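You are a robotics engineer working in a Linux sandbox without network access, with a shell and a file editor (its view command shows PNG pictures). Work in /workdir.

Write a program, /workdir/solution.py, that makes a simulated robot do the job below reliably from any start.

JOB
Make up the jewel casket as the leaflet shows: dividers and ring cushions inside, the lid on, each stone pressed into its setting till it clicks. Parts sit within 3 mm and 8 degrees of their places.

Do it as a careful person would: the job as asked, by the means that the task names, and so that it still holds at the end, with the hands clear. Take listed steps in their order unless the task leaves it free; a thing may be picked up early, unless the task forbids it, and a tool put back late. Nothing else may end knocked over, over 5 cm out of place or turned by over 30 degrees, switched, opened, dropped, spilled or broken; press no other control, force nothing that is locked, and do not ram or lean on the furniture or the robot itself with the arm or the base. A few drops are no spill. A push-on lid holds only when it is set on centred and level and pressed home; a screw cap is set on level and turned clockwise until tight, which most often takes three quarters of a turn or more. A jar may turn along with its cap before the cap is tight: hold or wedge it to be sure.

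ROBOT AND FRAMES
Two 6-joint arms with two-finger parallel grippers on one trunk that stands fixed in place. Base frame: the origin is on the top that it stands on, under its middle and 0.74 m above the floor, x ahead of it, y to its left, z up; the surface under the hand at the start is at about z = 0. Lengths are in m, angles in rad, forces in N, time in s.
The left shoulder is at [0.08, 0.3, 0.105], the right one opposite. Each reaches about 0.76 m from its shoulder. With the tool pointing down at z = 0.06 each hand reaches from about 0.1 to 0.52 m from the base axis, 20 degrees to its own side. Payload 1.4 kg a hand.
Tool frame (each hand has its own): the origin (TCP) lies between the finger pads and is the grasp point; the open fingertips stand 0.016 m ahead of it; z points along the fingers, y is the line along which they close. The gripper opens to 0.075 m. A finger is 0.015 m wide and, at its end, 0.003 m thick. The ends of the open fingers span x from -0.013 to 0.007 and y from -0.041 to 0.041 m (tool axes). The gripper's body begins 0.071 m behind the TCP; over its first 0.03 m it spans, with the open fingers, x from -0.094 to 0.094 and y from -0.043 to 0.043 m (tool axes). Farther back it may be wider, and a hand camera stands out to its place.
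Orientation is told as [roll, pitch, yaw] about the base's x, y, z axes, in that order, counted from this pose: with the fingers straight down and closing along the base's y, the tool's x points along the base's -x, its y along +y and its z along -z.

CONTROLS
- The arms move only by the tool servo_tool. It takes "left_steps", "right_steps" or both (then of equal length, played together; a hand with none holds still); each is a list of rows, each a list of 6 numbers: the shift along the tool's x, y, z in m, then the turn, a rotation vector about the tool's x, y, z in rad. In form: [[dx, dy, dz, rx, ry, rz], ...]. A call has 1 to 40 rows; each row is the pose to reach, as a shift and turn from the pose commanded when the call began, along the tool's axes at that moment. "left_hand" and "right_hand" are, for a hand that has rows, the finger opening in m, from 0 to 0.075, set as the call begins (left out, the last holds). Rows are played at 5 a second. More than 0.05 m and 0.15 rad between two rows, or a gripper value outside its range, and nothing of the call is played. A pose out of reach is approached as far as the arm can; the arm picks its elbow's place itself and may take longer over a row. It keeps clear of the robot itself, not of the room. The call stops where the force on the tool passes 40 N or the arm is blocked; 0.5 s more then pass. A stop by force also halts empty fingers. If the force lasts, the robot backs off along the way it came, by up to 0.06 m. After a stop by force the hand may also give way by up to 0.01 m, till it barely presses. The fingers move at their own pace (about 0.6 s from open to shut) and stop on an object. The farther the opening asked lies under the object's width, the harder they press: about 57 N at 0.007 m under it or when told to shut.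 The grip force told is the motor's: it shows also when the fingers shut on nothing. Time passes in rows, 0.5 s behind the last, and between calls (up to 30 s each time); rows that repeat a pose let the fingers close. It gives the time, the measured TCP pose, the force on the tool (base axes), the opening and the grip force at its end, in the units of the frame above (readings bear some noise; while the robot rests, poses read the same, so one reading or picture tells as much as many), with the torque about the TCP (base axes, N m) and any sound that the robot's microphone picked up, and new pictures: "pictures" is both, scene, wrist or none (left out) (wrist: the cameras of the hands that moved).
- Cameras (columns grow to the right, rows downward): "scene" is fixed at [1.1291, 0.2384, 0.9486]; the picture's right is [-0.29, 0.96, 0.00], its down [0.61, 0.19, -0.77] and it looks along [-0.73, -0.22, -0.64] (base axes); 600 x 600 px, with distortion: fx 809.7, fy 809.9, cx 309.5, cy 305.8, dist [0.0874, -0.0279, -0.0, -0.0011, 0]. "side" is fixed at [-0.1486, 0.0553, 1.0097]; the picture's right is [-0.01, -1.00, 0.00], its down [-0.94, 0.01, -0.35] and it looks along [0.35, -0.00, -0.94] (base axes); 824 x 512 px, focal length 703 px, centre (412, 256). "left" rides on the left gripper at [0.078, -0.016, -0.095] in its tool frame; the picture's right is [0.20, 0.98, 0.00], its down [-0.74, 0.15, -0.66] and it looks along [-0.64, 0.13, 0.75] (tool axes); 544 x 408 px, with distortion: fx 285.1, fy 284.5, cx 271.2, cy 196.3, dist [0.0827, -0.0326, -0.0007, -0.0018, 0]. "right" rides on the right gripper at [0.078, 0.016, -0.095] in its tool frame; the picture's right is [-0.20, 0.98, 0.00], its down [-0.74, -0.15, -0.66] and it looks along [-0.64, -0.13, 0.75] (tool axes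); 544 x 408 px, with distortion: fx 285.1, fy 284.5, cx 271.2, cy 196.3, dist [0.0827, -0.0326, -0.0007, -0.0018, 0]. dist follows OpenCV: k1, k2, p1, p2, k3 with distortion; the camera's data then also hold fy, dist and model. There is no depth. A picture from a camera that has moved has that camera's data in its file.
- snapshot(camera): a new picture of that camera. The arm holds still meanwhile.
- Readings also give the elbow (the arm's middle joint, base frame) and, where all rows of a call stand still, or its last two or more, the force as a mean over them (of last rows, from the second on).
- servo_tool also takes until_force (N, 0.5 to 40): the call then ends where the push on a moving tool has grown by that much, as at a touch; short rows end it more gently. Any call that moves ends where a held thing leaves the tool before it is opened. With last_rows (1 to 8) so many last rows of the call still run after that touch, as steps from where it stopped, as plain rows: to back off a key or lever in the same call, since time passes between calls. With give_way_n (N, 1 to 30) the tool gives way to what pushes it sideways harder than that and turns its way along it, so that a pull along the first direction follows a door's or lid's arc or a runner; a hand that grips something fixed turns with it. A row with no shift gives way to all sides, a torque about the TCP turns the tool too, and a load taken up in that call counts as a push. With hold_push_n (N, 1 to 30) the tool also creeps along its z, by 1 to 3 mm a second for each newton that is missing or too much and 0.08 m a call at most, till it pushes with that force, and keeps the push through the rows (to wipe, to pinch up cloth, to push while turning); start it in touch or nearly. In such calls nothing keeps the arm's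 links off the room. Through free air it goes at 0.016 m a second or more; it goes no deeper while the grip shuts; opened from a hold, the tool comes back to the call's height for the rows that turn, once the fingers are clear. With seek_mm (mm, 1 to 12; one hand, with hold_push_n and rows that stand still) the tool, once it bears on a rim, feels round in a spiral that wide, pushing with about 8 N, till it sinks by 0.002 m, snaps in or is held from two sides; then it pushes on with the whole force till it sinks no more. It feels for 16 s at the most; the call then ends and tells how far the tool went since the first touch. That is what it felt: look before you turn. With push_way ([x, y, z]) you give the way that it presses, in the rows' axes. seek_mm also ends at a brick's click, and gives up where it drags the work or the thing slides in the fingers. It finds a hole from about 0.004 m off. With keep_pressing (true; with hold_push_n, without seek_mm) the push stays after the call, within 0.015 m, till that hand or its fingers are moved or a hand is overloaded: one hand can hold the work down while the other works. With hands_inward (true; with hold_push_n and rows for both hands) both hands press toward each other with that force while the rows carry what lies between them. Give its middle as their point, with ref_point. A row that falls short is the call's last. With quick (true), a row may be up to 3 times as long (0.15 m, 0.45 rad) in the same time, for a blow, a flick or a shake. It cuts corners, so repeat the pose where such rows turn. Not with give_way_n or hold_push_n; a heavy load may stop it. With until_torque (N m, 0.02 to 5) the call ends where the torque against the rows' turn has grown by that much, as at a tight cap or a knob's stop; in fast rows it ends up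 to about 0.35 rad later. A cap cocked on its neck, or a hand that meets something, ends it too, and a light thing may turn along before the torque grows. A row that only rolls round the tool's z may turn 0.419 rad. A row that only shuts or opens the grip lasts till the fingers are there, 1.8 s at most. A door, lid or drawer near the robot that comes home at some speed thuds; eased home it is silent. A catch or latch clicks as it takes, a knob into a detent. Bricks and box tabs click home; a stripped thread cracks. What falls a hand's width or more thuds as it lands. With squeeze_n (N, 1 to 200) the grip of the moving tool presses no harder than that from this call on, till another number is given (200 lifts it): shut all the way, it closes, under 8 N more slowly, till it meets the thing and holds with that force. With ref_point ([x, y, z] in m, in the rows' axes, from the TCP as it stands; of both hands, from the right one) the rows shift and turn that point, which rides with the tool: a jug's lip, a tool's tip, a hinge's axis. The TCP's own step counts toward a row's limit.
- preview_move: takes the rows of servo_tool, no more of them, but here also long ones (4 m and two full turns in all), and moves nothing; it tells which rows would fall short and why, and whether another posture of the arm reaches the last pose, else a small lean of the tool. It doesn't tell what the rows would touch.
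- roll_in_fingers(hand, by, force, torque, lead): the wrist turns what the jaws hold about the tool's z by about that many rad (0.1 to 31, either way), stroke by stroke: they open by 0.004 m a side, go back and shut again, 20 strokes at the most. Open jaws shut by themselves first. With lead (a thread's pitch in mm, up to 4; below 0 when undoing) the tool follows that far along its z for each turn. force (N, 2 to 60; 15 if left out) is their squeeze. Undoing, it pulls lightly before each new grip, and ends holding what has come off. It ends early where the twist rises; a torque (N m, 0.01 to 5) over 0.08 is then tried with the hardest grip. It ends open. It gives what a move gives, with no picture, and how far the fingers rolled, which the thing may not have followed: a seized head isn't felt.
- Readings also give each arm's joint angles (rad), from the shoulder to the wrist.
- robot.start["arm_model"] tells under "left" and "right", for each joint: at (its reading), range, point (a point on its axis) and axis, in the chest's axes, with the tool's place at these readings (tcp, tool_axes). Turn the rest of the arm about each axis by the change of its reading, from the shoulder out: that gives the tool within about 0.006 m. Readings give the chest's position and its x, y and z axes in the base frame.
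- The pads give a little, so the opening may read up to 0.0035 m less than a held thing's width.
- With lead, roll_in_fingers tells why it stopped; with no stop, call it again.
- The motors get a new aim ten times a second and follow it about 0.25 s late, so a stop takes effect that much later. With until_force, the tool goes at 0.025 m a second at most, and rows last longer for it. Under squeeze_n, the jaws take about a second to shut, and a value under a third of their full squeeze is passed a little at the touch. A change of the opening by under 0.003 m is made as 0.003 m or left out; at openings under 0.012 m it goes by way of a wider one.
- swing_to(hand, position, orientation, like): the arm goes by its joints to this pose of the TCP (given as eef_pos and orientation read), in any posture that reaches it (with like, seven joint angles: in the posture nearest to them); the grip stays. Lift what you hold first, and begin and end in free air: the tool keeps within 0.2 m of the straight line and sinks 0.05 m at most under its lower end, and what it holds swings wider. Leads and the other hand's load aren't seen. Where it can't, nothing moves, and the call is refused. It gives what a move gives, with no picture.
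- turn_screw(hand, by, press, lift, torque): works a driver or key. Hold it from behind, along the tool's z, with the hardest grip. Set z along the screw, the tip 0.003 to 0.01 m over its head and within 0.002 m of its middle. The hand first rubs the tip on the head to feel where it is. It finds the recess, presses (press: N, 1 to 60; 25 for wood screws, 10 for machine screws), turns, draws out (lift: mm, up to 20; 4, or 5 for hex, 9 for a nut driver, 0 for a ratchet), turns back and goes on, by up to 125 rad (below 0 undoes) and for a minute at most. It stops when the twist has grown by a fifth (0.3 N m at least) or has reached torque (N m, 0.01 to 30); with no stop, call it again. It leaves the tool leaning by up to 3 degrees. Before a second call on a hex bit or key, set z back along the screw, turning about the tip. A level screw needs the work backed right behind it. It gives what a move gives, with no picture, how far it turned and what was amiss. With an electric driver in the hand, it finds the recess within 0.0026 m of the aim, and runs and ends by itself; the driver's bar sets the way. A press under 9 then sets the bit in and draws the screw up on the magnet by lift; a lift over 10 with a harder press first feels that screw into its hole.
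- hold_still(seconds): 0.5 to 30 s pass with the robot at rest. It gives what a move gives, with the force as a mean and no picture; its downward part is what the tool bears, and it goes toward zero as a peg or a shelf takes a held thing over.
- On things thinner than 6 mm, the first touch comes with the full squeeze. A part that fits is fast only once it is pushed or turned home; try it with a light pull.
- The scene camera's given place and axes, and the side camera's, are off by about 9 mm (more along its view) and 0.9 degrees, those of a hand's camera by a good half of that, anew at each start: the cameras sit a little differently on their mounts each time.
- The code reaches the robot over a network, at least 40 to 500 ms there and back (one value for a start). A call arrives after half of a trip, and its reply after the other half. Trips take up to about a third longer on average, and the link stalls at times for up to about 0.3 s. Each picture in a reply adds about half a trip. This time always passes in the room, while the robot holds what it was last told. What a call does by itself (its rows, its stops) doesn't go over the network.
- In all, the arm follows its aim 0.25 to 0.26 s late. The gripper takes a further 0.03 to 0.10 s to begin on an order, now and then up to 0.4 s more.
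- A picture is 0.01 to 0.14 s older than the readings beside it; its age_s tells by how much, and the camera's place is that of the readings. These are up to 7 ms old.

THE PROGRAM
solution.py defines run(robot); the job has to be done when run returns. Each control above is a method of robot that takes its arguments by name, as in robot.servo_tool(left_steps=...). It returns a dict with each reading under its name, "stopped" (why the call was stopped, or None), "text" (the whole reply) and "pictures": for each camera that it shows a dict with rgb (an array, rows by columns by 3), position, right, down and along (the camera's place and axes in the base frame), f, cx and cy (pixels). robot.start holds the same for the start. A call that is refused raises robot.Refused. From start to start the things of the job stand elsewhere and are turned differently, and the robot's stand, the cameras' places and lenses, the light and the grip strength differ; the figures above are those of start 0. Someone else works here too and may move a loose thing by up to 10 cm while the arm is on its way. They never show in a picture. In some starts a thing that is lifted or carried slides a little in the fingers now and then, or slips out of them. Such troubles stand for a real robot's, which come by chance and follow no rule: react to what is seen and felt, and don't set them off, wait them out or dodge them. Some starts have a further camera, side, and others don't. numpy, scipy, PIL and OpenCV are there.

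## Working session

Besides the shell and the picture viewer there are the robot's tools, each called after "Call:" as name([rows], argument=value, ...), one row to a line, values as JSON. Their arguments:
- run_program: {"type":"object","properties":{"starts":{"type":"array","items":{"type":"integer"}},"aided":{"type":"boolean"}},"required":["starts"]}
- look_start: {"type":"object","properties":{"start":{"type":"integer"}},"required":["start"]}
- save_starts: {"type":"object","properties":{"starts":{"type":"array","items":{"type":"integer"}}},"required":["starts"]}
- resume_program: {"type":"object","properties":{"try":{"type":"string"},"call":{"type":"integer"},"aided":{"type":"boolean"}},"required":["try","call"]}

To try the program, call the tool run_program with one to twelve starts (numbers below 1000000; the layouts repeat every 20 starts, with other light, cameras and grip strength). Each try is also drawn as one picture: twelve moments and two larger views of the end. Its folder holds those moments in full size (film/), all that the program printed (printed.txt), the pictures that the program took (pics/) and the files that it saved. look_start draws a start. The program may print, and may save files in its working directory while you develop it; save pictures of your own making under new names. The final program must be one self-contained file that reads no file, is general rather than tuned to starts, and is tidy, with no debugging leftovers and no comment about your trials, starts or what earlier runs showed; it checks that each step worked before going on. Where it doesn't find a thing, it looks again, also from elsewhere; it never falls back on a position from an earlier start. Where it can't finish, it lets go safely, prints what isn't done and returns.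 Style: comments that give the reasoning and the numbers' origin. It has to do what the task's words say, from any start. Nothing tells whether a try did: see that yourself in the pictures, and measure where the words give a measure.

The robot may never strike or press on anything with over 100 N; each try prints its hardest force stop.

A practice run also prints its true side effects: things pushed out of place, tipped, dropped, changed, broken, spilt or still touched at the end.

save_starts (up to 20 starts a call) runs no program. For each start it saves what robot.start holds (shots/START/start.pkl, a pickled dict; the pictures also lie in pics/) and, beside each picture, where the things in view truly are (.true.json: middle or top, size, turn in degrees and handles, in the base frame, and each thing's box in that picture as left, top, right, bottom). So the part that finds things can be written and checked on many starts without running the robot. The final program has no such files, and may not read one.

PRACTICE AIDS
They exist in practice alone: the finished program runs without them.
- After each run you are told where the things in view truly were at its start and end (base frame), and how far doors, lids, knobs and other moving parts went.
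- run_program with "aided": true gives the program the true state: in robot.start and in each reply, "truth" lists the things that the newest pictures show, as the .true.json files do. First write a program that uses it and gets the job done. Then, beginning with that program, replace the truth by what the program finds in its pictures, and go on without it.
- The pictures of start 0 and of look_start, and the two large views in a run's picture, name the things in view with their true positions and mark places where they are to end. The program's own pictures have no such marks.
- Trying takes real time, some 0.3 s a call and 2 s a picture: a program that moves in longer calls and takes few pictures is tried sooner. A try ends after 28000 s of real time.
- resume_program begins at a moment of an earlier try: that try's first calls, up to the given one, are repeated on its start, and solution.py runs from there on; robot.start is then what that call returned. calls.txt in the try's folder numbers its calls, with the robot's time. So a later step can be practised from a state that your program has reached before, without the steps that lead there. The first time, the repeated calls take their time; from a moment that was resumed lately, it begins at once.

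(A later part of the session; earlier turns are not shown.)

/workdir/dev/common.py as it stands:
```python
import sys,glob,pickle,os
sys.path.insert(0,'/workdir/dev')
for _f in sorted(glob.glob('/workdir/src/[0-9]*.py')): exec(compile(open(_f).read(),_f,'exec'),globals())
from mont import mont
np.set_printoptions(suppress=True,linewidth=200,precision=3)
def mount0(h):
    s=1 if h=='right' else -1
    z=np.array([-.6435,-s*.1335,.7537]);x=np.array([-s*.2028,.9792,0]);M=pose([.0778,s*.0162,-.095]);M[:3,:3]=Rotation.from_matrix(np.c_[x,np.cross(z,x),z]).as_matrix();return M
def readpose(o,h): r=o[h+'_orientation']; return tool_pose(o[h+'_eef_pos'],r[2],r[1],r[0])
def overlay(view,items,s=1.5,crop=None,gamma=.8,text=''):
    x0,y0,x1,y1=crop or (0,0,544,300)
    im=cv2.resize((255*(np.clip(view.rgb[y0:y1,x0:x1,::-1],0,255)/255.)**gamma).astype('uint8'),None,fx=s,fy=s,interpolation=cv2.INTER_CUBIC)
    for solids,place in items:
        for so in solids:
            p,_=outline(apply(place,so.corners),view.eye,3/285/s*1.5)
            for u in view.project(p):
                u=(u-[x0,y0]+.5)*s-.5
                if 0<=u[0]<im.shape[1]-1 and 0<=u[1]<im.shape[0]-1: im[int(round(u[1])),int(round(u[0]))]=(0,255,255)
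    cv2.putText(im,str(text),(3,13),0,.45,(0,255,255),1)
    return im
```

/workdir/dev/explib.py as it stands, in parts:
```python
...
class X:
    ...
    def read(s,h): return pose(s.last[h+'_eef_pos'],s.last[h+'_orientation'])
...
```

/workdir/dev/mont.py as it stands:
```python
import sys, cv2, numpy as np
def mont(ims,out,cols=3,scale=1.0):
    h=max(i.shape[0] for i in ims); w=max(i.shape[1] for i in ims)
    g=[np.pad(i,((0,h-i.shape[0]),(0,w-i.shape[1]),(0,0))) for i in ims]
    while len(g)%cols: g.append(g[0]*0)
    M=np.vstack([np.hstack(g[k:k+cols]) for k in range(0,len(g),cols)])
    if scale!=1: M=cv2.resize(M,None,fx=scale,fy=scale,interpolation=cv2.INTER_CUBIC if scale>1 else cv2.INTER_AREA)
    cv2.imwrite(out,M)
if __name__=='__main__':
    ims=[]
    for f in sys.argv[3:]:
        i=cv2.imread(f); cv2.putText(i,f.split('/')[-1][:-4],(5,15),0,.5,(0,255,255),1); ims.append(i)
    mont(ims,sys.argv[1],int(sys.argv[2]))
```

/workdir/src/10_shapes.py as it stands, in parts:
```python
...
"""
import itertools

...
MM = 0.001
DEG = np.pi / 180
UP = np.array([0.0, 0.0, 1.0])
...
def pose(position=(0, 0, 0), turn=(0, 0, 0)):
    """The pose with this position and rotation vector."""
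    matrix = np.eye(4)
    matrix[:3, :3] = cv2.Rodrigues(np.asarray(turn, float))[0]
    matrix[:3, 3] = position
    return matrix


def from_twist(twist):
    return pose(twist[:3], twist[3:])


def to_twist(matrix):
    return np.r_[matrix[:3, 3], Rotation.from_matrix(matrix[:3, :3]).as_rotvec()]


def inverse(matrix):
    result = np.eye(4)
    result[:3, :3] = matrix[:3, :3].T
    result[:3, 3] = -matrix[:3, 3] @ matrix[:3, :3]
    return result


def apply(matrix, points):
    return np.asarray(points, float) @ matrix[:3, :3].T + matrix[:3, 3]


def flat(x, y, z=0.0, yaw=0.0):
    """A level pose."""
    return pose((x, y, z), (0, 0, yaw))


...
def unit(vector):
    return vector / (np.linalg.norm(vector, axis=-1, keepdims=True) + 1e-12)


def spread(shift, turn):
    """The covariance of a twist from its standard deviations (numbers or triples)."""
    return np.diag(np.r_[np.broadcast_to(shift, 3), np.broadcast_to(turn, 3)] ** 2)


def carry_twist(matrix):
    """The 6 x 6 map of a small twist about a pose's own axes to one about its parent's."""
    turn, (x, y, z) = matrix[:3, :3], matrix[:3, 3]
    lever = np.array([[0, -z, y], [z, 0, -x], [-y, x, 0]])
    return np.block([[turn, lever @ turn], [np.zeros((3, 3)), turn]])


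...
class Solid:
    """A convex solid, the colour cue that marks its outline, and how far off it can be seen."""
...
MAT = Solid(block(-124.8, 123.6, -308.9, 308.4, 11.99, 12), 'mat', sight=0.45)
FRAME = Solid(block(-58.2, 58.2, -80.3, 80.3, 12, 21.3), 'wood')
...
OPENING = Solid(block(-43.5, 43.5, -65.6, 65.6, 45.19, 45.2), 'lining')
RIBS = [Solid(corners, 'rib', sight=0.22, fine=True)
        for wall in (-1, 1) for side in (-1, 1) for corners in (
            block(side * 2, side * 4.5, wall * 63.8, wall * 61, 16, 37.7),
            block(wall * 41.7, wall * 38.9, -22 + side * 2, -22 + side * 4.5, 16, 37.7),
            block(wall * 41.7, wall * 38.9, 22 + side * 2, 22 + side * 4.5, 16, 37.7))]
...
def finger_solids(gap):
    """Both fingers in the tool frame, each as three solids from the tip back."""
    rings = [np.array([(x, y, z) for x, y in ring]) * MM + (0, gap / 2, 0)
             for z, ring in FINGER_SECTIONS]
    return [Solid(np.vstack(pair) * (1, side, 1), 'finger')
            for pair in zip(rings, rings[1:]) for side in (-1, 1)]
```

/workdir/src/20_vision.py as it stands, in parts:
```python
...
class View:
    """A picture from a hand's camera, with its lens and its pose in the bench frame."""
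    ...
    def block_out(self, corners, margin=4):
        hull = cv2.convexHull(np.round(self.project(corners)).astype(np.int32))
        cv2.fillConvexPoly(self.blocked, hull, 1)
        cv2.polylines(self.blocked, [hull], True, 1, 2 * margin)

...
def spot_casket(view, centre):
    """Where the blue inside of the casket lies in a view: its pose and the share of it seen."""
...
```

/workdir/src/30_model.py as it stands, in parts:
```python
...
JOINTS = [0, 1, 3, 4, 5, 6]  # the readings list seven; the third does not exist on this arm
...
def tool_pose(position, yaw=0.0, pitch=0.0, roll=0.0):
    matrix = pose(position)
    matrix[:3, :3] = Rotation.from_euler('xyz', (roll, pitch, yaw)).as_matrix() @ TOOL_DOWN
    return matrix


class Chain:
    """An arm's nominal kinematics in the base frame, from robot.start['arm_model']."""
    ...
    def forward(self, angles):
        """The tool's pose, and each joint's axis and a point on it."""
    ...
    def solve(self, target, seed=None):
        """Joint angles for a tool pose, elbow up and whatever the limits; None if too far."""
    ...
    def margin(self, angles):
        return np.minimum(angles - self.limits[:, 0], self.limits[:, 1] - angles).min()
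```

```bash
cd /workdir
python3 - <<'EOF'
import re
p='/workdir/src/30_model.py'
s=open(p).read()
s+='''
    def load(self, angles):
        """The torque of the arm's own weight about each joint, from rough link masses in kg."""
        tool, axes, points = self.forward(angles)
        masses = [(1.15, (points[1] + points[2]) / 2), (0.7, (points[2] + points[3]) / 2),
                  (0.45, points[4]), (0.37, points[5]), (0.75, apply(tool, (-0.035, 0, -0.1)))]
        torque = np.zeros(6)
        for link, (mass, middle) in enumerate(masses, start=2):
            moment = np.cross(middle - points[:link], -9.81 * mass * UP)
            torque[:link] += (axes[:link] * moment).sum(1)
        return torque


class Calibration:
    """A Kalman filter for where the hand truly is, given the joint readings.

    Its 28 states are errors of: the arm's base (a twist), the joints' zeros, the hand on its
    flange (a twist), the stiffness of four joints, and what else holds only near the present
    posture. The spreads and the two tables below come from fitting these states to views of
    the bench; they leave about 0.4 mm and 0.1 degrees.
    """

    BASE, ZEROS, FLANGE, FLEX, LOCAL = (slice(0, 6), slice(6, 12), slice(12, 18), slice(18, 22),
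                                        slice(22, 28))
    FLEX_PER_NM = np.array([0, 0.07, 0.06, 0.48, 0.28, 0]) * DEG
    BACKLASH = np.array([0.1, 0.02, 0.01, 0.02, 0.05, 0.06]) * DEG
    LOCAL_SPREAD = np.array([0.08, 0.06, 0.08, 0.12, 0.12, 0.15]) * DEG

    def __init__(self, chain):
        self.chain = chain
        self.base = np.eye(4)
        self.state = np.zeros(28)
        self.covariance = np.diag(np.r_[
            np.array([30, 30, 5]) * MM, np.array([0.3, 0.7, 6]) * DEG,
            np.array([0.6, 0.9, 0.9, 2.5, 2.0, 2.2]) * DEG,
            np.array([0.6, 0.8, 1.0]) * MM, np.full(3, 0.3 * DEG),
            np.array([0.04, 0.1, 0.2, 0.25]) * DEG, self.LOCAL_SPREAD] ** 2)
        self.sense = np.zeros(6)  # the side of its backlash that each joint last drove on

    def travel(self, change):
        """The further the joints have turned, the less of the local errors still holds."""
        self.sense = np.clip(self.sense + change / 0.003, -1, 1)
        keep = np.ones(28)
        keep[self.LOCAL] = np.exp(-np.linalg.norm(change) / 0.8 - 0.01)
        self.state *= keep
        self.covariance *= np.outer(keep, keep)
        self.covariance[self.LOCAL, self.LOCAL] += np.diag(
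            (1 - keep[self.LOCAL] ** 2) * self.LOCAL_SPREAD ** 2)

    def _joint_errors(self, angles):
        flex = self.FLEX_PER_NM + np.r_[0, self.state[self.FLEX], 0]
        return (self.state[self.ZEROS] + self.state[self.LOCAL] - self.BACKLASH * self.sense
                + flex * self.chain.load(angles))

    def _ends(self):
        return self.base @ from_twist(self.state[self.BASE]), from_twist(self.state[self.FLANGE])

    def tool(self, angles):
        """The true pose of the tool in the bench frame at these readings."""
        base, flange = self._ends()
        return base @ self.chain.forward(angles + self._joint_errors(angles))[0] @ flange

    def angles_for(self, target, seed=None):
        """The readings at which the tool truly has this pose; None if it is too far away."""
        base, flange = self._ends()
        angles = self.chain.solve(inverse(base) @ target @ inverse(flange), seed)
        if angles is None:
            return None
        return angles - self._joint_errors(angles - self.state[self.ZEROS])

    def _slope(self, angles):
        """How each state moves the hand, as a twist in the bench frame."""
        base, _ = self._ends()
        tool, axes, points = self.chain.forward(angles + self._joint_errors(angles))
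        joints = carry_twist(base) @ np.r_[np.cross(points, axes).T, axes.T]
        return np.hstack([carry_twist(base), joints, carry_twist(base @ tool),
                          (joints * self.chain.load(angles))[:, 1:5], joints])

    def doubt(self, angles):
        """The covariance of the hand's pose, as a twist in the bench frame."""
        slope = self._slope(angles)
        return slope @ self.covariance @ slope.T

    def correct(self, angles, fit):
        """Takes in a fit of the bench that was made with the doubt above as its covariance.

        Where the bench seems shifted one way, the hand is off the other way. The fit has
        already weighed the picture against the prediction, so its result is passed on to the
        states in full.
        """
        slope = self._slope(angles)
        doubt = slope @ self.covariance @ slope.T
        gain = self.covariance @ slope.T @ np.linalg.inv(doubt)
        self.state -= gain @ to_twist(fit.place)
        self.covariance -= gain @ (doubt - fit.covariance) @ gain.T
'''
open(p,'w').write(s)
EOF
python3 - <<'EOF'
import sys;sys.path.insert(0,'/workdir/dev')
from common import *
st=pickle.load(open('/workdir/shots/0/start.pkl','rb'))
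ch=Chain(st['arm_model']['right'],np.array([0,0,.105]))
import time
for z in (.03,.07,.11,.15,.2):
  for pit in (-30,-15,0,15,30):
    ok=[]
    for r in np.arange(.04,.66,.01):
        q=ch.solve(tool_pose([.06+r,-.3,z],0,pit*DEG))
        if q is not None and ch.margin(q)>.02: ok.append(r)
    print(z,pit,(min(ok).round(2),max(ok).round(2),len(ok)) if ok else None,end=' | ')
  print()
t=time.time()
for i in range(100): ch.solve(tool_pose([.3,-.1,.1],.5,0))
print((time.time()-t)*10,'ms')
for yaw in (-1,0,1,2): print(ch.solve(tool_pose([.3,-.1,.1],yaw,0)))
EOF
```

```text
0.03 -30 (np.float64(0.07), np.float64(0.59), 53) | 0.03 -15 (np.float64(0.04), np.float64(0.52), 49) | 0.03 0 (np.float64(0.04), np.float64(0.45), 42) | 0.03 15 (np.float64(0.04), np.float64(0.37), 34) | 0.03 30 (np.float64(0.04), np.float64(0.27), 24) | 
0.07 -30 (np.float64(0.07), np.float64(0.58), 52) | 0.07 -15 (np.float64(0.04), np.float64(0.51), 48) | 0.07 0 (np.float64(0.04), np.float64(0.43), 40) | 0.07 15 (np.float64(0.04), np.float64(0.33), 30) | 0.07 30 (np.float64(0.04), np.float64(0.22), 19) | 
0.11 -30 (np.float64(0.07), np.float64(0.56), 50) | 0.11 -15 (np.float64(0.05), np.float64(0.49), 45) | 0.11 0 (np.float64(0.06), np.float64(0.39), 34) | 0.11 15 (np.float64(0.07), np.float64(0.26), 20) | 0.11 30 None | 
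0.15 -30 (np.float64(0.07), np.float64(0.53), 47) | 0.15 -15 (np.float64(0.08), np.float64(0.46), 39) | 0.15 0 (np.float64(0.12), np.float64(0.33), 22) | 0.15 15 None | 0.15 30 None | 
0.2 -30 (np.float64(0.09), np.float64(0.5), 42) | 0.2 -15 (np.float64(0.14), np.float64(0.39), 26) | 0.2 0 None | 0.2 15 None | 0.2 30 None | 
1.0807442665100098 ms
[0.553 0.149 1.765 1.228 1.571 1.553]
[0.613 0.291 1.59  1.261 1.571 0.613]
[ 0.732  0.319  1.553  1.27   1.571 -0.268]
[ 0.825  0.212  1.69   1.24   1.571 -1.175]
```

```bash
cd /workdir; python3 - <<'EOF'
import pickle,json
L=pickle.load(open('/workdir/runs/005_start15/log.pkl','rb'))
for t in L[0][2]['truth']: print(t)
print([k for k in L[0][2]])
print([ (k,v) for k,v in L[3][2].items() if k not in('pictures','truth','text')])
print({k:v for k,v in json.load(open('shots/15/pics/000_scene.true.json')).items() if k!='things'})
EOF
ls runs/005_start15 runs/005_start15/film; head -5 runs/005_start15/calls.txt | cut -c1-300; cat dev/mont.py
```

```text
{'name': 'long divider', 'centre': [0.23, 0.202, 0.023], 'size': [0.127, 0.003, 0.022], 'yaw': -90.0, 'tilt': 0, 'foot_top_z': [0.012, 0.034]}
{'name': 'short divider', 'centre': [0.325, 0.137, 0.023], 'size': [0.083, 0.003, 0.022], 'yaw': 0.0, 'tilt': 0, 'foot_top_z': [0.012, 0.034]}
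{'name': 'short divider', 'centre': [0.325, 0.192, 0.023], 'size': [0.083, 0.003, 0.022], 'yaw': 0.0, 'tilt': 0, 'foot_top_z': [0.012, 0.034]}
{'name': 'ring cushion', 'centre': [0.264, 0.33, 0.016], 'size': [0.04, 0.036, 0.02], 'yaw': 12.0, 'tilt': 26, 'foot_top_z': [-0.001, 0.033]}
{'name': 'ring cushion', 'centre': [0.41, 0.321, 0.018], 'size': [0.04, 0.036, 0.02], 'yaw': -171.0, 'tilt': 31, 'foot_top_z': [-0.001, 0.038]}
{'name': 'casket lid', 'centre': [0.377, -0.173, 0.027], 'size': [0.138, 0.094, 0.03], 'yaw': -90.0, 'tilt': 0, 'foot_top_z': [0.012, 0.043]}
{'name': 'round turquoise stone', 'centre': [0.175, -0.102, 0.007], 'size': [0.014, 0.014, 0.014], 'yaw': 17.0, 'tilt': 0, 'foot_top_z': [0.0, 0.014]}
{'name': 'round turquoise stone', 'centre': [0.164, -0.23, 0.007], 'size': [0.014, 0.014, 0.014], 'yaw': -30.0, 'tilt': 0, 'foot_top_z': [0.0, 0.014]}
{'name': 'round turquoise stone', 'centre': [0.208, -0.284, 0.019], 'size': [0.014, 0.014, 0.014], 'yaw': 27.0, 'tilt': 0, 'foot_top_z': [0.012, 0.026]}
{'name': 'round turquoise stone', 'centre': [0.405, -0.306, 0.019], 'size': [0.014, 0.014, 0.014], 'yaw': -134.0, 'tilt': 0, 'foot_top_z': [0.012, 0.026]}
{'name': 'oval carnelian stone', 'centre': [0.15, -0.085, 0.007], 'size': [0.022, 0.014, 0.014], 'yaw': 120.0, 'tilt': 90, 'foot_top_z': [-0.001, 0.015]}
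{'name': 'oval carnelian stone', 'centre': [0.358, -0.34, 0.007], 'size': [0.022, 0.014, 0.014], 'yaw': -28.0, 'tilt': 90, 'foot_top_z': [-0.001, 0.015]}
{'name': 'square lapis stone', 'centre': [0.314, -0.298, 0.019], 'size': [0.014, 0.014, 0.014], 'yaw': -5.0, 'tilt': 0, 'foot_top_z': [0.012, 0.026]}
{'name': 'square lapis stone', 'centre': [0.208, -0.333, 0.007], 'size': [0.014, 0.014, 0.014], 'yaw': 51.0, 'tilt': 0, 'foot_top_z': [0.0, 0.014]}
{'name': 'round amethyst stone', 'centre': [0.261, -0.175, 0.019], 'size': [0.016, 0.016, 0.014], 'yaw': -87.0, 'tilt': 0, 'foot_top_z': [0.012, 0.026]}
{'name': 'casket body', 'centre': [0.315, 0.002, 0.029], 'size': [0.136, 0.092, 0.034], 'yaw': -90.0, 'tilt': 0, 'foot_top_z': [0.012, 0.046]}
['stopped', 'text', 'time_s', 'left_eef_pos', 'left_orientation', 'left_ft_force', 'left_moment', 'left_finger_gap', 'left_gripper_force', 'left_joint angles', 'left_elbow', 'right_eef_pos', 'right_orientation', 'right_ft_force', 'right_moment', 'right_finger_gap', 'right_gripper_force', 'right_joint angles', 'right_elbow', 'chest position', 'chest axes', 'truth', 'pictures', 'arm_model']
[('stopped', None), ('time_s', 6.0), ('left_eef_pos', [0.2723, 0.3, 0.153]), ('left_orientation', [0.0, -0.101, -0.002]), ('left_ft_force', [0.1, 0.4, 0.1]), ('left_mean force', [0.42, -0.26, 0.17]), ('left_moment', [-0.01, 0.02, -0.01]), ('left_finger_gap', 0.0202), ('left_gripper_force', 0.0), ('left_joint angles', [0.0, -0.147, 0.0, 1.838, 1.349, 1.569, -0.003]), ('left_elbow', [0.0411, 0.2999, 0.3661]), ('right_eef_pos', [0.3977, -0.2972, 0.1214]), ('right_orientation', [0.002, 0.028, 0.0]), ('right_ft_force', [-0.1, -0.2, -0.3]), ('right_mean force', [0.01, 0.17, -0.38]), ('right_moment', [-0.01, -0.02, 0.01]), ('right_finger_gap', 0.0749), ('right_gripper_force',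 0.1), ('right_joint angles', [0.007, 0.457, 0.0, 1.279, 1.431, 1.569, 0.005]), ('right_elbow', [0.1969, -0.2989, 0.3419]), ("left joints allow a turn about the tool's z of", [2.094, -2.269]), ('chest position', [-0.0001, 0.0001, 0.1049]), ('chest axes', [[1.0, 0.0, 0.0], [0.0, 1.0, 0.0], [0.0, 0.0, 1.0]])]
{'time_s': 0.0}
runs/005_start15:
calls.txt
film
film.png
log.pkl
pics
printed.txt
solution.py

runs/005_start15/film:
00_0s.png
01_12s.png
02_19s.png
03_30s.png
04_40s.png
05_50s.png
06_57s.png
07_70s.png
08_76s.png
09_88s.png
10_93s.png
11_104s.png
1 1.6 s servo_tool
2 3.9 s servo_tool
3 6.0 s servo_tool
4 8.3 s servo_tool
5 11.8 s servo_tool
import sys, cv2, numpy as np
def mont(ims,out,cols=3,scale=1.0):
    h=max(i.shape[0] for i in ims); w=max(i.shape[1] for i in ims)
    g=[np.pad(i,((0,h-i.shape[0]),(0,w-i.shape[1]),(0,0))) for i in ims]
    while len(g)%cols: g.append(g[0]*0)
    M=np.vstack([np.hstack(g[k:k+cols]) for k in range(0,len(g),cols)])
    if scale!=1: M=cv2.resize(M,None,fx=scale,fy=scale,interpolation=cv2.INTER_CUBIC if scale>1 else cv2.INTER_AREA)
    cv2.imwrite(out,M)
if __name__=='__main__':
    ims=[]
    for f in sys.argv[3:]:
        i=cv2.imread(f); cv2.putText(i,f.split('/')[-1][:-4],(5,15),0,.5,(0,255,255),1); ims.append(i)
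    mont(ims,sys.argv[1],int(sys.argv[2]))
```

```bash
cd /workdir; cat > src/40_arm.py <<'EOF'


# ---------------------------------------------------------------- moving an arm

WIDE_OPEN = 0.075
TRAVEL_HEIGHT = 0.115  # the fingertips then pass 1 cm over a stone on the knob of the closed lid
LIMIT_MARGIN = 0.025  # rad kept from a joint's end, so that small corrections remain possible


class Trouble(Exception):
    """A step did not work out; the text says what was seen or felt."""


def between(start, end, share):
    """The pose at this share of the straight way from one pose to another."""
    return start @ from_twist(to_twist(inverse(start) @ end) * share)


def raised(matrix, height):
    return pose((0, 0, height)) @ matrix


class Arm:
    """One arm with its hand and camera. Its poses are the true ones, in the bench frame."""

    def __init__(self, robot, side):
        self.robot, self.side = robot, side
        self.chain = Chain(robot.start['arm_model'][side], np.array(robot.start['chest position']))
        self.calibration = Calibration(self.chain)
        self.angles = self._read_angles(robot.start)
        self.reply = robot.start
        self.heard = ''
        self.load = None  # the part in the fingers
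        picture = robot.start['pictures'][side]
        camera = pose(picture['position'])
        camera[:3, :3] = Rotation.from_matrix(
            np.column_stack([picture[key] for key in ('right', 'down', 'along')])).as_matrix()
        self.mount = inverse(self.chain.forward(self.angles)[0]) @ camera
        self.mount_doubt = spread(np.array([4, 4, 8]) * MM, 0.35 * DEG)
        self.gain = np.ones(3)

    def _read_angles(self, reply):
        """The joint angles behind the read pose, which has more digits than they have."""
        roll, pitch, yaw = reply[self.side + '_orientation']
        rough = np.array(reply[self.side + '_joint angles'])[JOINTS]
        exact = self.chain.solve(tool_pose(reply[self.side + '_eef_pos'], yaw, pitch, roll), rough)
        return rough if exact is None else exact

    @property
    def tool(self):
        return self.calibration.tool(self.angles)

    @property
    def gap(self):
        return self.reply[self.side + '_finger_gap']

    @property
    def foot(self):
        """Where the arm's first axis stands."""
        return apply(self.calibration.ends()[0], self.chain.points[0]) * (1, 1, 0)

    def reach(self, target, seed=None):
        """The readings for a tool pose; None if the joints do not allow it."""
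        angles = self.calibration.angles_for(target, seed)
        return angles if angles is not None and self.chain.margin(angles) > LIMIT_MARGIN else None

    def lean_to_reach(self, target):
        """Readings for the nearest pose with the same TCP. The wrist's pitch ends at 88 degrees,
        so high or far away the fingers have to point outward."""
        axis = unit(np.cross(target[:3, 3] - self.foot, UP))
        for lean in np.arange(0, 70, 3) * DEG:
            leaning = target.copy()
            leaning[:3, :3] = pose(turn=axis * lean)[:3, :3] @ target[:3, :3]
            angles = self.calibration.angles_for(leaning)
            if angles is not None:
                angles[5] = np.clip(angles[5], *(self.chain.limits[5] * 0.98))
                if self.chain.margin(angles) > LIMIT_MARGIN:
                    return angles
        return None

    def send(self, rows, gap=None, **options):
        """One call of servo_tool."""
        options[self.side + '_steps'] = [[float(value) for value in row] for row in rows]
        if gap is not None:
            options[self.side + '_hand'] = float(np.clip(gap, 0, WIDE_OPEN))
        self.reply = self.robot.servo_tool(**options)
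        angles = self._read_angles(self.reply)
        self.calibration.travel(angles - self.angles)
        self.angles = angles
        self.heard += ''.join(line for line in self.reply['text'].lower().splitlines()
                              if 'click' in line or 'thud' in line)
        return self.reply

    def wait(self, rows=1, **options):
        return self.send(np.zeros((rows, 6)), **options)

    def follow(self, path, **options):
        """Plays a list of joint readings. Rows count from the last command, not from where the
        arm is; giving them from the read pose makes each call cancel the sag that was left."""
        for first in range(0, len(path), 20):
            origin = inverse(self.chain.forward(path[first - 1] if first else self.angles)[0])
            rows = [to_twist(origin @ self.chain.forward(angles)[0])
                    for angles in path[first:first + 20]]
            if self.send(rows, **options)['stopped']:
                return False
        return True

    def _joint_steps(self, start, end, stride):
        """Even steps between two postures, short enough for servo_tool's 0.05 m and 0.15 rad."""
        probes = [self.chain.forward(start + (end - start) * share)[0]
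                  for share in np.linspace(0, 1, 9)]
        moves = np.array([to_twist(inverse(a) @ b) for a, b in zip(probes, probes[1:])])
        count = 8 * max(np.linalg.norm(moves[:, :3], axis=1).max() / stride,
                        np.linalg.norm(moves[:, 3:], axis=1).max() / 0.13)
        count = int(np.ceil(count + 1e-6))
        return [start + (end - start) * (k + 1) / count for k in range(count)]

    def _straight(self, target, stride):
        """Readings along the straight line to a pose, with the fingers leaning where needed."""
        start, path = self.tool, [self.angles]
        count = int(np.ceil(np.linalg.norm(target[:3, 3] - start[:3, 3]) / stride + 1e-6))
        for k in range(count):
            place = between(start, target, (k + 1) / count)
            angles = self.calibration.angles_for(place, path[-1])
            if angles is None or self.chain.margin(angles) < 0.003:
                angles = self.lean_to_reach(place)
            if angles is None:
                raise Trouble(f'the {self.side} arm cannot reach that far')
            path += self._joint_steps(path[-1], angles, 1.3 * stride)
        return path[1:]

    def slide(self, target, stride=0.012, **options):
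        """Moves straight to a pose. False if the move was stopped."""
        return self.follow(self._straight(target, stride), **options)

    def move(self, target, stride=0.012, **options):
        """A straight move on which nothing should be met."""
        if not self.slide(target, stride, **options):
            raise Trouble(f'the {self.side} arm was stopped: {self.reply["stopped"]}')

    def settle(self, target, within=0.4 * MM):
        """Corrects until the tool is at the pose: friction leaves each move 1 to 2 mm short."""
        for _ in range(5):
            error = to_twist(inverse(self.tool) @ target)
            if np.linalg.norm(error[:3]) < within and np.linalg.norm(error[3:]) < 15 * within:
                break
            self.move(target)

    def rise(self, height=TRAVEL_HEIGHT):
        missing = height - self.tool[2, 3]
        if missing > 4 * MM:
            self.move(raised(self.tool, missing), stride=0.02)

    def swing(self, angles, **options):
        """Goes to a posture by the joints, above all that stands on the bench."""
        self.rise()
        path = [self.angles]
        for step in self._joint_steps(self.angles, angles, 0.1):
            place = self.calibration.tool(step)
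            sagging = TRAVEL_HEIGHT - 5 * MM - place[2, 3]
            lifted = self.lean_to_reach(raised(place, sagging)) if sagging > 0 else None
            path += self._joint_steps(path[-1], step if lifted is None else lifted, 0.035)
        if not self.follow(path[1:], **options):
            raise Trouble(f'the {self.side} arm was stopped: {self.reply["stopped"]}')

    def travel(self, target, **options):
        """Goes to a pose from straight above."""
        above = self.lean_to_reach(raised(target, max(TRAVEL_HEIGHT - target[2, 3], 0)))
        if above is None:
            raise Trouble(f'the {self.side} arm cannot reach that far')
        self.swing(above, **options)
        self.move(target, stride=0.02)

    def set_gap(self, gap, **options):
        """The fingers take up to 1 s from open to shut, and start up to 0.5 s late."""
        self.wait(3 + int(abs(self.gap - gap) / 0.015), gap=gap, **options)

    def picture(self):
        """A view from the hand's camera, posed as the calibration expects."""
        view = View(self.wait(pictures='wrist')['pictures'][self.side], self.gain)
        view.camera = self.tool @ self.mount
        return view

    def calibrate_mount(self, view):
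        """The camera sits some millimetres off its stated place; the fingers show where."""
        in_hand = copy.copy(view)
        in_hand.camera, in_hand.blocked = self.mount, np.zeros_like(view.blocked)
        rough = np.sqrt(self.mount_doubt[0, 0]) > 1.5 * MM
        fit = Fit([in_hand], finger_solids(self.gap), np.eye(4), self.mount_doubt,
                  (30, 20, 12, 6, 3, 2) if rough else (6, 3, 2), hidden_on_fingers)
        if fit.share > 0.35:
            self.mount, self.mount_doubt = inverse(fit.place) @ self.mount, fit.covariance
            view.camera = self.tool @ self.mount
EOF
sed -i 's/_ends()/ends()/g; s/def _ends/def ends/' src/30_model.py; sed -i 's/^import itertools/import copy\nimport itertools/' src/10_shapes.py
cat > dev/logtail.py <<'EOF'


import pickle, traceback, time
class Logged:
    def __init__(s,r): s.r=r; s.start=r.start; s.Refused=r.Refused; s.log=[('start',{},r.start,'')]; s.tag=''; s.truth=r.start.get('truth')
    def __getattr__(s,n):
        def f(**k):
            o=getattr(s.r,n)(**k); s.log.append((n,k,o,s.tag))
            if o.get('pictures') and 'truth' in o: s.truth=o['truth']
            return o
        return f
np.set_printoptions(suppress=True,linewidth=200,precision=2)
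def run(robot):
    global LOG
    LOG=Logged(robot); t=time.process_time()
    try: experiment(LOG)
    except Exception: print(traceback.format_exc()[-1500:])
    print('calls',len(LOG.log),'pics',sum(len(l[2].get('pictures') or ()) for l in LOG.log),'cpu %.0f'%(time.process_time()-t))
    pickle.dump(LOG.log,open('log.pkl','wb'))
EOF
cat > dev/build.sh <<'EOF'
#!/bin/bash
# usage: build.sh [experiment file]; none -> final
cd /workdir
if [ -z "$1" ]; then cat src/[0-9]*.py > solution.py; else cat src/[0-9]*.py dev/$1.py dev/logtail.py > solution.py; fi
python3 -m py_compile solution.py && wc -l solution.py
EOF
chmod +x dev/build.sh
cat > dev/x1.py <<'EOF'


DIV=[Solid(block(-86.5,-83.5,136.5,263.5,12,34),'wood')]+[Solid(block(-31.5,51.5,y-1.5,y+1.5,12,34),'wood') for y in(135,190)]
class XB:
    def __init__(s,robot):
        s.r=robot; s.arms={h:Arm(robot,h) for h in('left','right')}; s.marks=[MAT,FRAME,OPENING]+RIBS+DIV
        s.T=[dict(t) for t in robot.start['truth']]
        s.origin=np.array([t for t in s.T if 'long' in t['name']][0]['centre'])+[.085,-.2,-.023]
    def block(s,a,v):
        for so in finger_solids(a.gap): v.block_out(apply(a.tool,so.corners))
    def look(s,a,tag='',mount=False):
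        s.r.tag=tag; v=a.picture()
        if mount: a.calibrate_mount(v)
        s.block(a,v); return s.track(a,v,tag)
    def track(s,a,v,tag=''):
        D=a.calibration.doubt(a.angles); p=apply(a.tool,[0,0,.05]); A=carry_twist(pose(-p))[:3]
        sig=np.sqrt(np.linalg.eigvalsh(A@D@A.T).max())*v.focal[0]/.2
        reaches=[r for r in (30,20,14,10,6,4) if r<max(5*sig,6.5)]+[3,2,2]
        F=Fit([v],s.marks,np.eye(4),D,reaches,hidden_on_bench); t0=a.tool
        if F.count>40: a.calibration.correct(a.angles,F); v.camera=a.tool@a.mount
        print('look',len(s.r.log)-1,tag,a.side,'sig %.1f n %d share %.2f'%(sig,F.count,F.share),'corr',to_twist(inverse(t0)@a.tool)*[1e3,1e3,1e3,57,57,57],'at',a.tool[:3,3]*1e3)
        return v
    def polar(s,a,b,r,z,roll=0,pitch=0):
        sg=1 if a.side=='right' else -1
        T=tool_pose(a.foot+[r*np.cos(b*DEG),sg*r*np.sin(b*DEG),z],sg*(b+roll)*DEG,pitch*DEG)
        return a.lean_to_reach(T)
    def boot(s):
        for h,b,r in(('right',42,.16),('left',57,.22)):
            a=s.arms[h]; a.calibrate_mount(View(s.r.start['pictures'][h],a.gain)); a.swing(s.polar(a,b,r,.15),gap=.014)
            v=a.picture(); a.calibrate_mount(v); s.block(a,v); G,share=spot_casket(v,(.3,-.05))
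            G=Fit([v],[OPENING,FRAME],G,spread(.01,.08),(14,10,7,5),hidden_on_bench).place
            F=Fit([v],s.marks,G,spread(.01,.05),(10,6,4,3,2,2),hidden_on_bench)
            a.calibration.base=inverse(flat(*F.place[:2,3]))
            F.place=a.calibration.base@F.place; v.camera=a.tool@a.mount
            F=Fit([v],s.marks,F.place,spread(.01,.05),(3,2),hidden_on_bench)
            D=a.calibration.doubt(a.angles); C=F.covariance; K=D@np.linalg.inv(D+C); F.place=from_twist(K@to_twist(F.place)); F.covariance=D-K@D
            a.calibration.correct(a.angles,F); v.camera=a.tool@a.mount
            print(h,'boot share %.2f %.2f'%(share,F.share),F.count); s.track(a,v)
            for args in ((b+10,r+.04,.13,-50),(b-15,r+.1,.13,50),(5,.14,.14,0),(-5,.26,.13,95)):
                a.swing(s.polar(a,*args),gap=.075); s.look(a,'survey')
            s.park(a)
    def park(s,a): a.swing(s.polar(a,-25,.2,.15))
    def place(s,name,k=0):
        t=[t for t in s.T if name in t['name']][k]
        return flat(*(np.array(t['centre'])-s.origin-[0,0,t['size'][2]/2]),t['yaw']*DEG),t
def force(a): return np.array(a.reply[a.side+'_ft_force'])
def extra(a): return [l for l in a.reply['text'].splitlines() if not l.startswith(('left_','right_','chest','time_s')) and 'joints allow' not in l]
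def touch_test(B,a,x,y,z):
    a.travel(tool_pose([x,y,z+.03]),gap=.014); a.settle(tool_pose([x,y,z+.024])); B.look(a,'touch')
    for k in range(15):
        a.send([[0,0,.001,0,0,0]]*3); print('  z %.1f'%((a.tool[2,3]-z)*1e3),force(a),extra(a))
    B.look(a,'touched')
    for k in range(5):
        a.send([[0,0,-.002,0,0,0]]*3); print('  z %.1f'%((a.tool[2,3]-z)*1e3),force(a))
def experiment(robot):
    B=XB(robot); B.boot()
    a=B.arms['left']; touch_test(B,a,-.04,.105,.012); B.park(a)
EOF
dev/build.sh x1
```

```text
853 solution.py
```

Call:
run_program(starts=[3], aided=true)

```text
start 3: the program ran to its end; ended at 100 s after 54 calls; force stops 0; side effects: none; picture: runs/006_start3/film.png
truly, at the start (base frame, m): long divider middle [0.23, 0.152, 0.023], turned -90.0 degrees; short divider middle [0.325, 0.087, 0.023], turned 0.0 degrees; short divider middle [0.325, 0.142, 0.023], turned 0.0 degrees; ring cushion middle [0.439, 0.223, 0.022], turned -42.0 degrees; ring cushion middle [0.271, 0.278, 0.016], turned -174.0 degrees; casket lid middle [0.377, -0.223, 0.027], turned -90.0 degrees; round turquoise stone middle [0.206, -0.039, 0.019], turned 0.0 degrees; round turquoise stone middle [0.227, 0.02, 0.019], turned -95.0 degrees; round turquoise stone middle [0.389, 0.008, 0.019], turned 5.0 degrees; round turquoise stone middle [0.234, -0.357, 0.019], turned -155.0 degrees; oval carnelian stone middle [0.157, -0.253, 0.007], turned 166.0 degrees; oval carnelian stone middle [0.314, -0.336, 0.019], turned 61.0 degrees; square lapis stone middle [0.346, -0.322, 0.019], turned 99.0 degrees; square lapis stone middle [0.388, -0.074, 0.019], turned 119.0 degrees; round amethyst stone middle [0.413, -0.334, 0.019], turned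 -156.0 degrees; casket body middle [0.315, -0.048, 0.029], turned -90.0 degrees
truly, at the end (base frame, m): long divider middle [0.23, 0.152, 0.023], turned -90.0 degrees; short divider middle [0.325, 0.087, 0.023], turned 0.0 degrees; short divider middle [0.325, 0.142, 0.023], turned 0.0 degrees; ring cushion middle [0.439, 0.223, 0.022], turned -42.0 degrees; ring cushion middle [0.271, 0.279, 0.016], turned -174.0 degrees; casket lid middle [0.377, -0.223, 0.027], turned -90.0 degrees; round turquoise stone middle [0.227, 0.02, 0.019], turned -95.0 degrees; round turquoise stone middle [0.389, 0.008, 0.019], turned 5.0 degrees; round turquoise stone middle [0.234, -0.357, 0.019], turned -155.0 degrees; oval carnelian stone middle [0.314, -0.336, 0.019], turned 61.0 degrees; square lapis stone middle [0.346, -0.322, 0.019], turned 99.0 degrees; square lapis stone middle [0.388, -0.074, 0.019], turned 119.0 degrees; round amethyst stone middle [0.413, -0.334, 0.019], turned -156.0 degrees; nail brush middle [0.462, 0.65, 0.177], turned -90.0 degrees; casket body middle [0.315, -0.048, 0.029], turned -90.0 degrees; casket board middle [0.315, -0.048, 0.011], turned -90.0 degrees
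right boot share 0.10 0.07 9
look 2  right sig 9.8 n 24 share 0.19 corr [0. 0. 0. 0. 0. 0.] at [-111.46 -140.16  142.93]
look 4 survey right sig 9.9 n 103 share 0.38 corr [20.54 -2.85 -8.11 -0.54 -3.43  4.07] at [-111.32 -108.24  139.26]
look 6 survey right sig 3.7 n 83 share 0.51 corr [ 4.46 -0.86  0.81 -0.53 -0.47  0.1 ] at [ -13.76 -150.68  128.94]
look 8 survey right sig 3.5 n 58 share 0.37 corr [ 3.03  1.42  0.24 -0.22  0.07  0.11] at [-109.93 -242.63  140.43]
look 10 survey right sig 1.8 n 66 share 0.55 corr [-0.07  0.4  -0.41 -0.07  0.36 -0.12] at [   5.35 -276.66  129.11]
left boot share 0.20 0.02 5
look 14  left sig 16.4 n 10 share 0.04 corr [0. 0. 0. 0. 0. 0.] at [-49.64 191.86 146.72]
look 16 survey left sig 16.1 n 311 share 0.85 corr [ 51.3  -41.49  -4.61  -0.47  -0.65 -23.46] at [-66.49 150.53 135.83]
look 18 survey left sig 2.8 n 328 share 0.89 corr [  8.73 -12.1    0.01   1.11   0.46  -0.17] at [  4.44 158.6  129.77]
look 20 survey left sig 4.1 n 55 share 0.34 corr [-0.57 -1.07 -1.34  0.76 -0.56 -0.03] at [-87.03 353.96 141.22]
look 22 survey left sig 3.3 n 48 share 0.39 corr [-0.57 -0.45 -0.07 -0.01  0.08  0.07] at [ 28.76 391.15 129.43]
look 31 touch left sig 2.1 n 98 share 0.27 corr [ 5.05  7.35  0.77 -0.77  0.44 -0.32] at [-44.83 112.11  34.82]
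  z 22.7 [ 1.  -1.3  0.7] []
  z 21.9 [-0.4 -0.4 -0.5] []
  z 21.3 [0.8 0.4 0.2] []
  z 20.6 [0.7 1.  0.5] []
  z 19.8 [ 0.  -0.8 -0.1] []
  z 19.3 [ 0.3  0.4 -0.2] []
  z 18.4 [-0.1  0.5  0.5] []
  z 17.4 [0.1 0.4 0.1] []
  z 16.4 [ 0.2  0.4 -0.6] []
  z 15.2 [-0.8 -0.4  0.6] []
  z 15.0 [ 0.8 -0.1  0.6] []
  z 14.8 [1.  0.1 2.8] []
  z 14.8 [-0.3  0.8  2.9] []
  z 14.7 [0.8 0.1 3.4] []
  z 14.6 [ 0.8 -1.8  4.2] []
look 47 touched left sig 1.0 n 128 share 0.39 corr [ 1.54  3.18  0.09  0.06 -0.02  0.65] at [-47.22 115.77  26.58]
  z 14.7 [ 0.6 -0.1  2.8]
  z 14.8 [-0.8  0.   0.9]
  z 14.8 [-0.3  0.7 -0.5]
  z 15.3 [-0.1  0.3 -0.1]
  z 17.3 [ 0.  -0.2 -0.2]
calls 55 pics 16 cpu 2
```

```bash
cd /workdir; ls runs/006_start3/pics | head -40; python3 dev/mont.py tmp/m.png 3 $(ls runs/006_start3/pics/*.png | grep -v 000_ | head -12)
```

```text
000_left.json
000_left.png
000_right.json
000_right.png
000_scene.json
000_scene.png
000_side.json
000_side.png
002_right.json
002_right.png
005_right.json
005_right.png
007_right.json
007_right.png
010_right.json
010_right.png
013_right.json
013_right.png
018_left.json
018_left.png
021_left.json
021_left.png
024_left.json
024_left.png
026_left.json
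026_left.png
029_left.json
029_left.png
041_left.json
041_left.png
061_left.json
061_left.png
```

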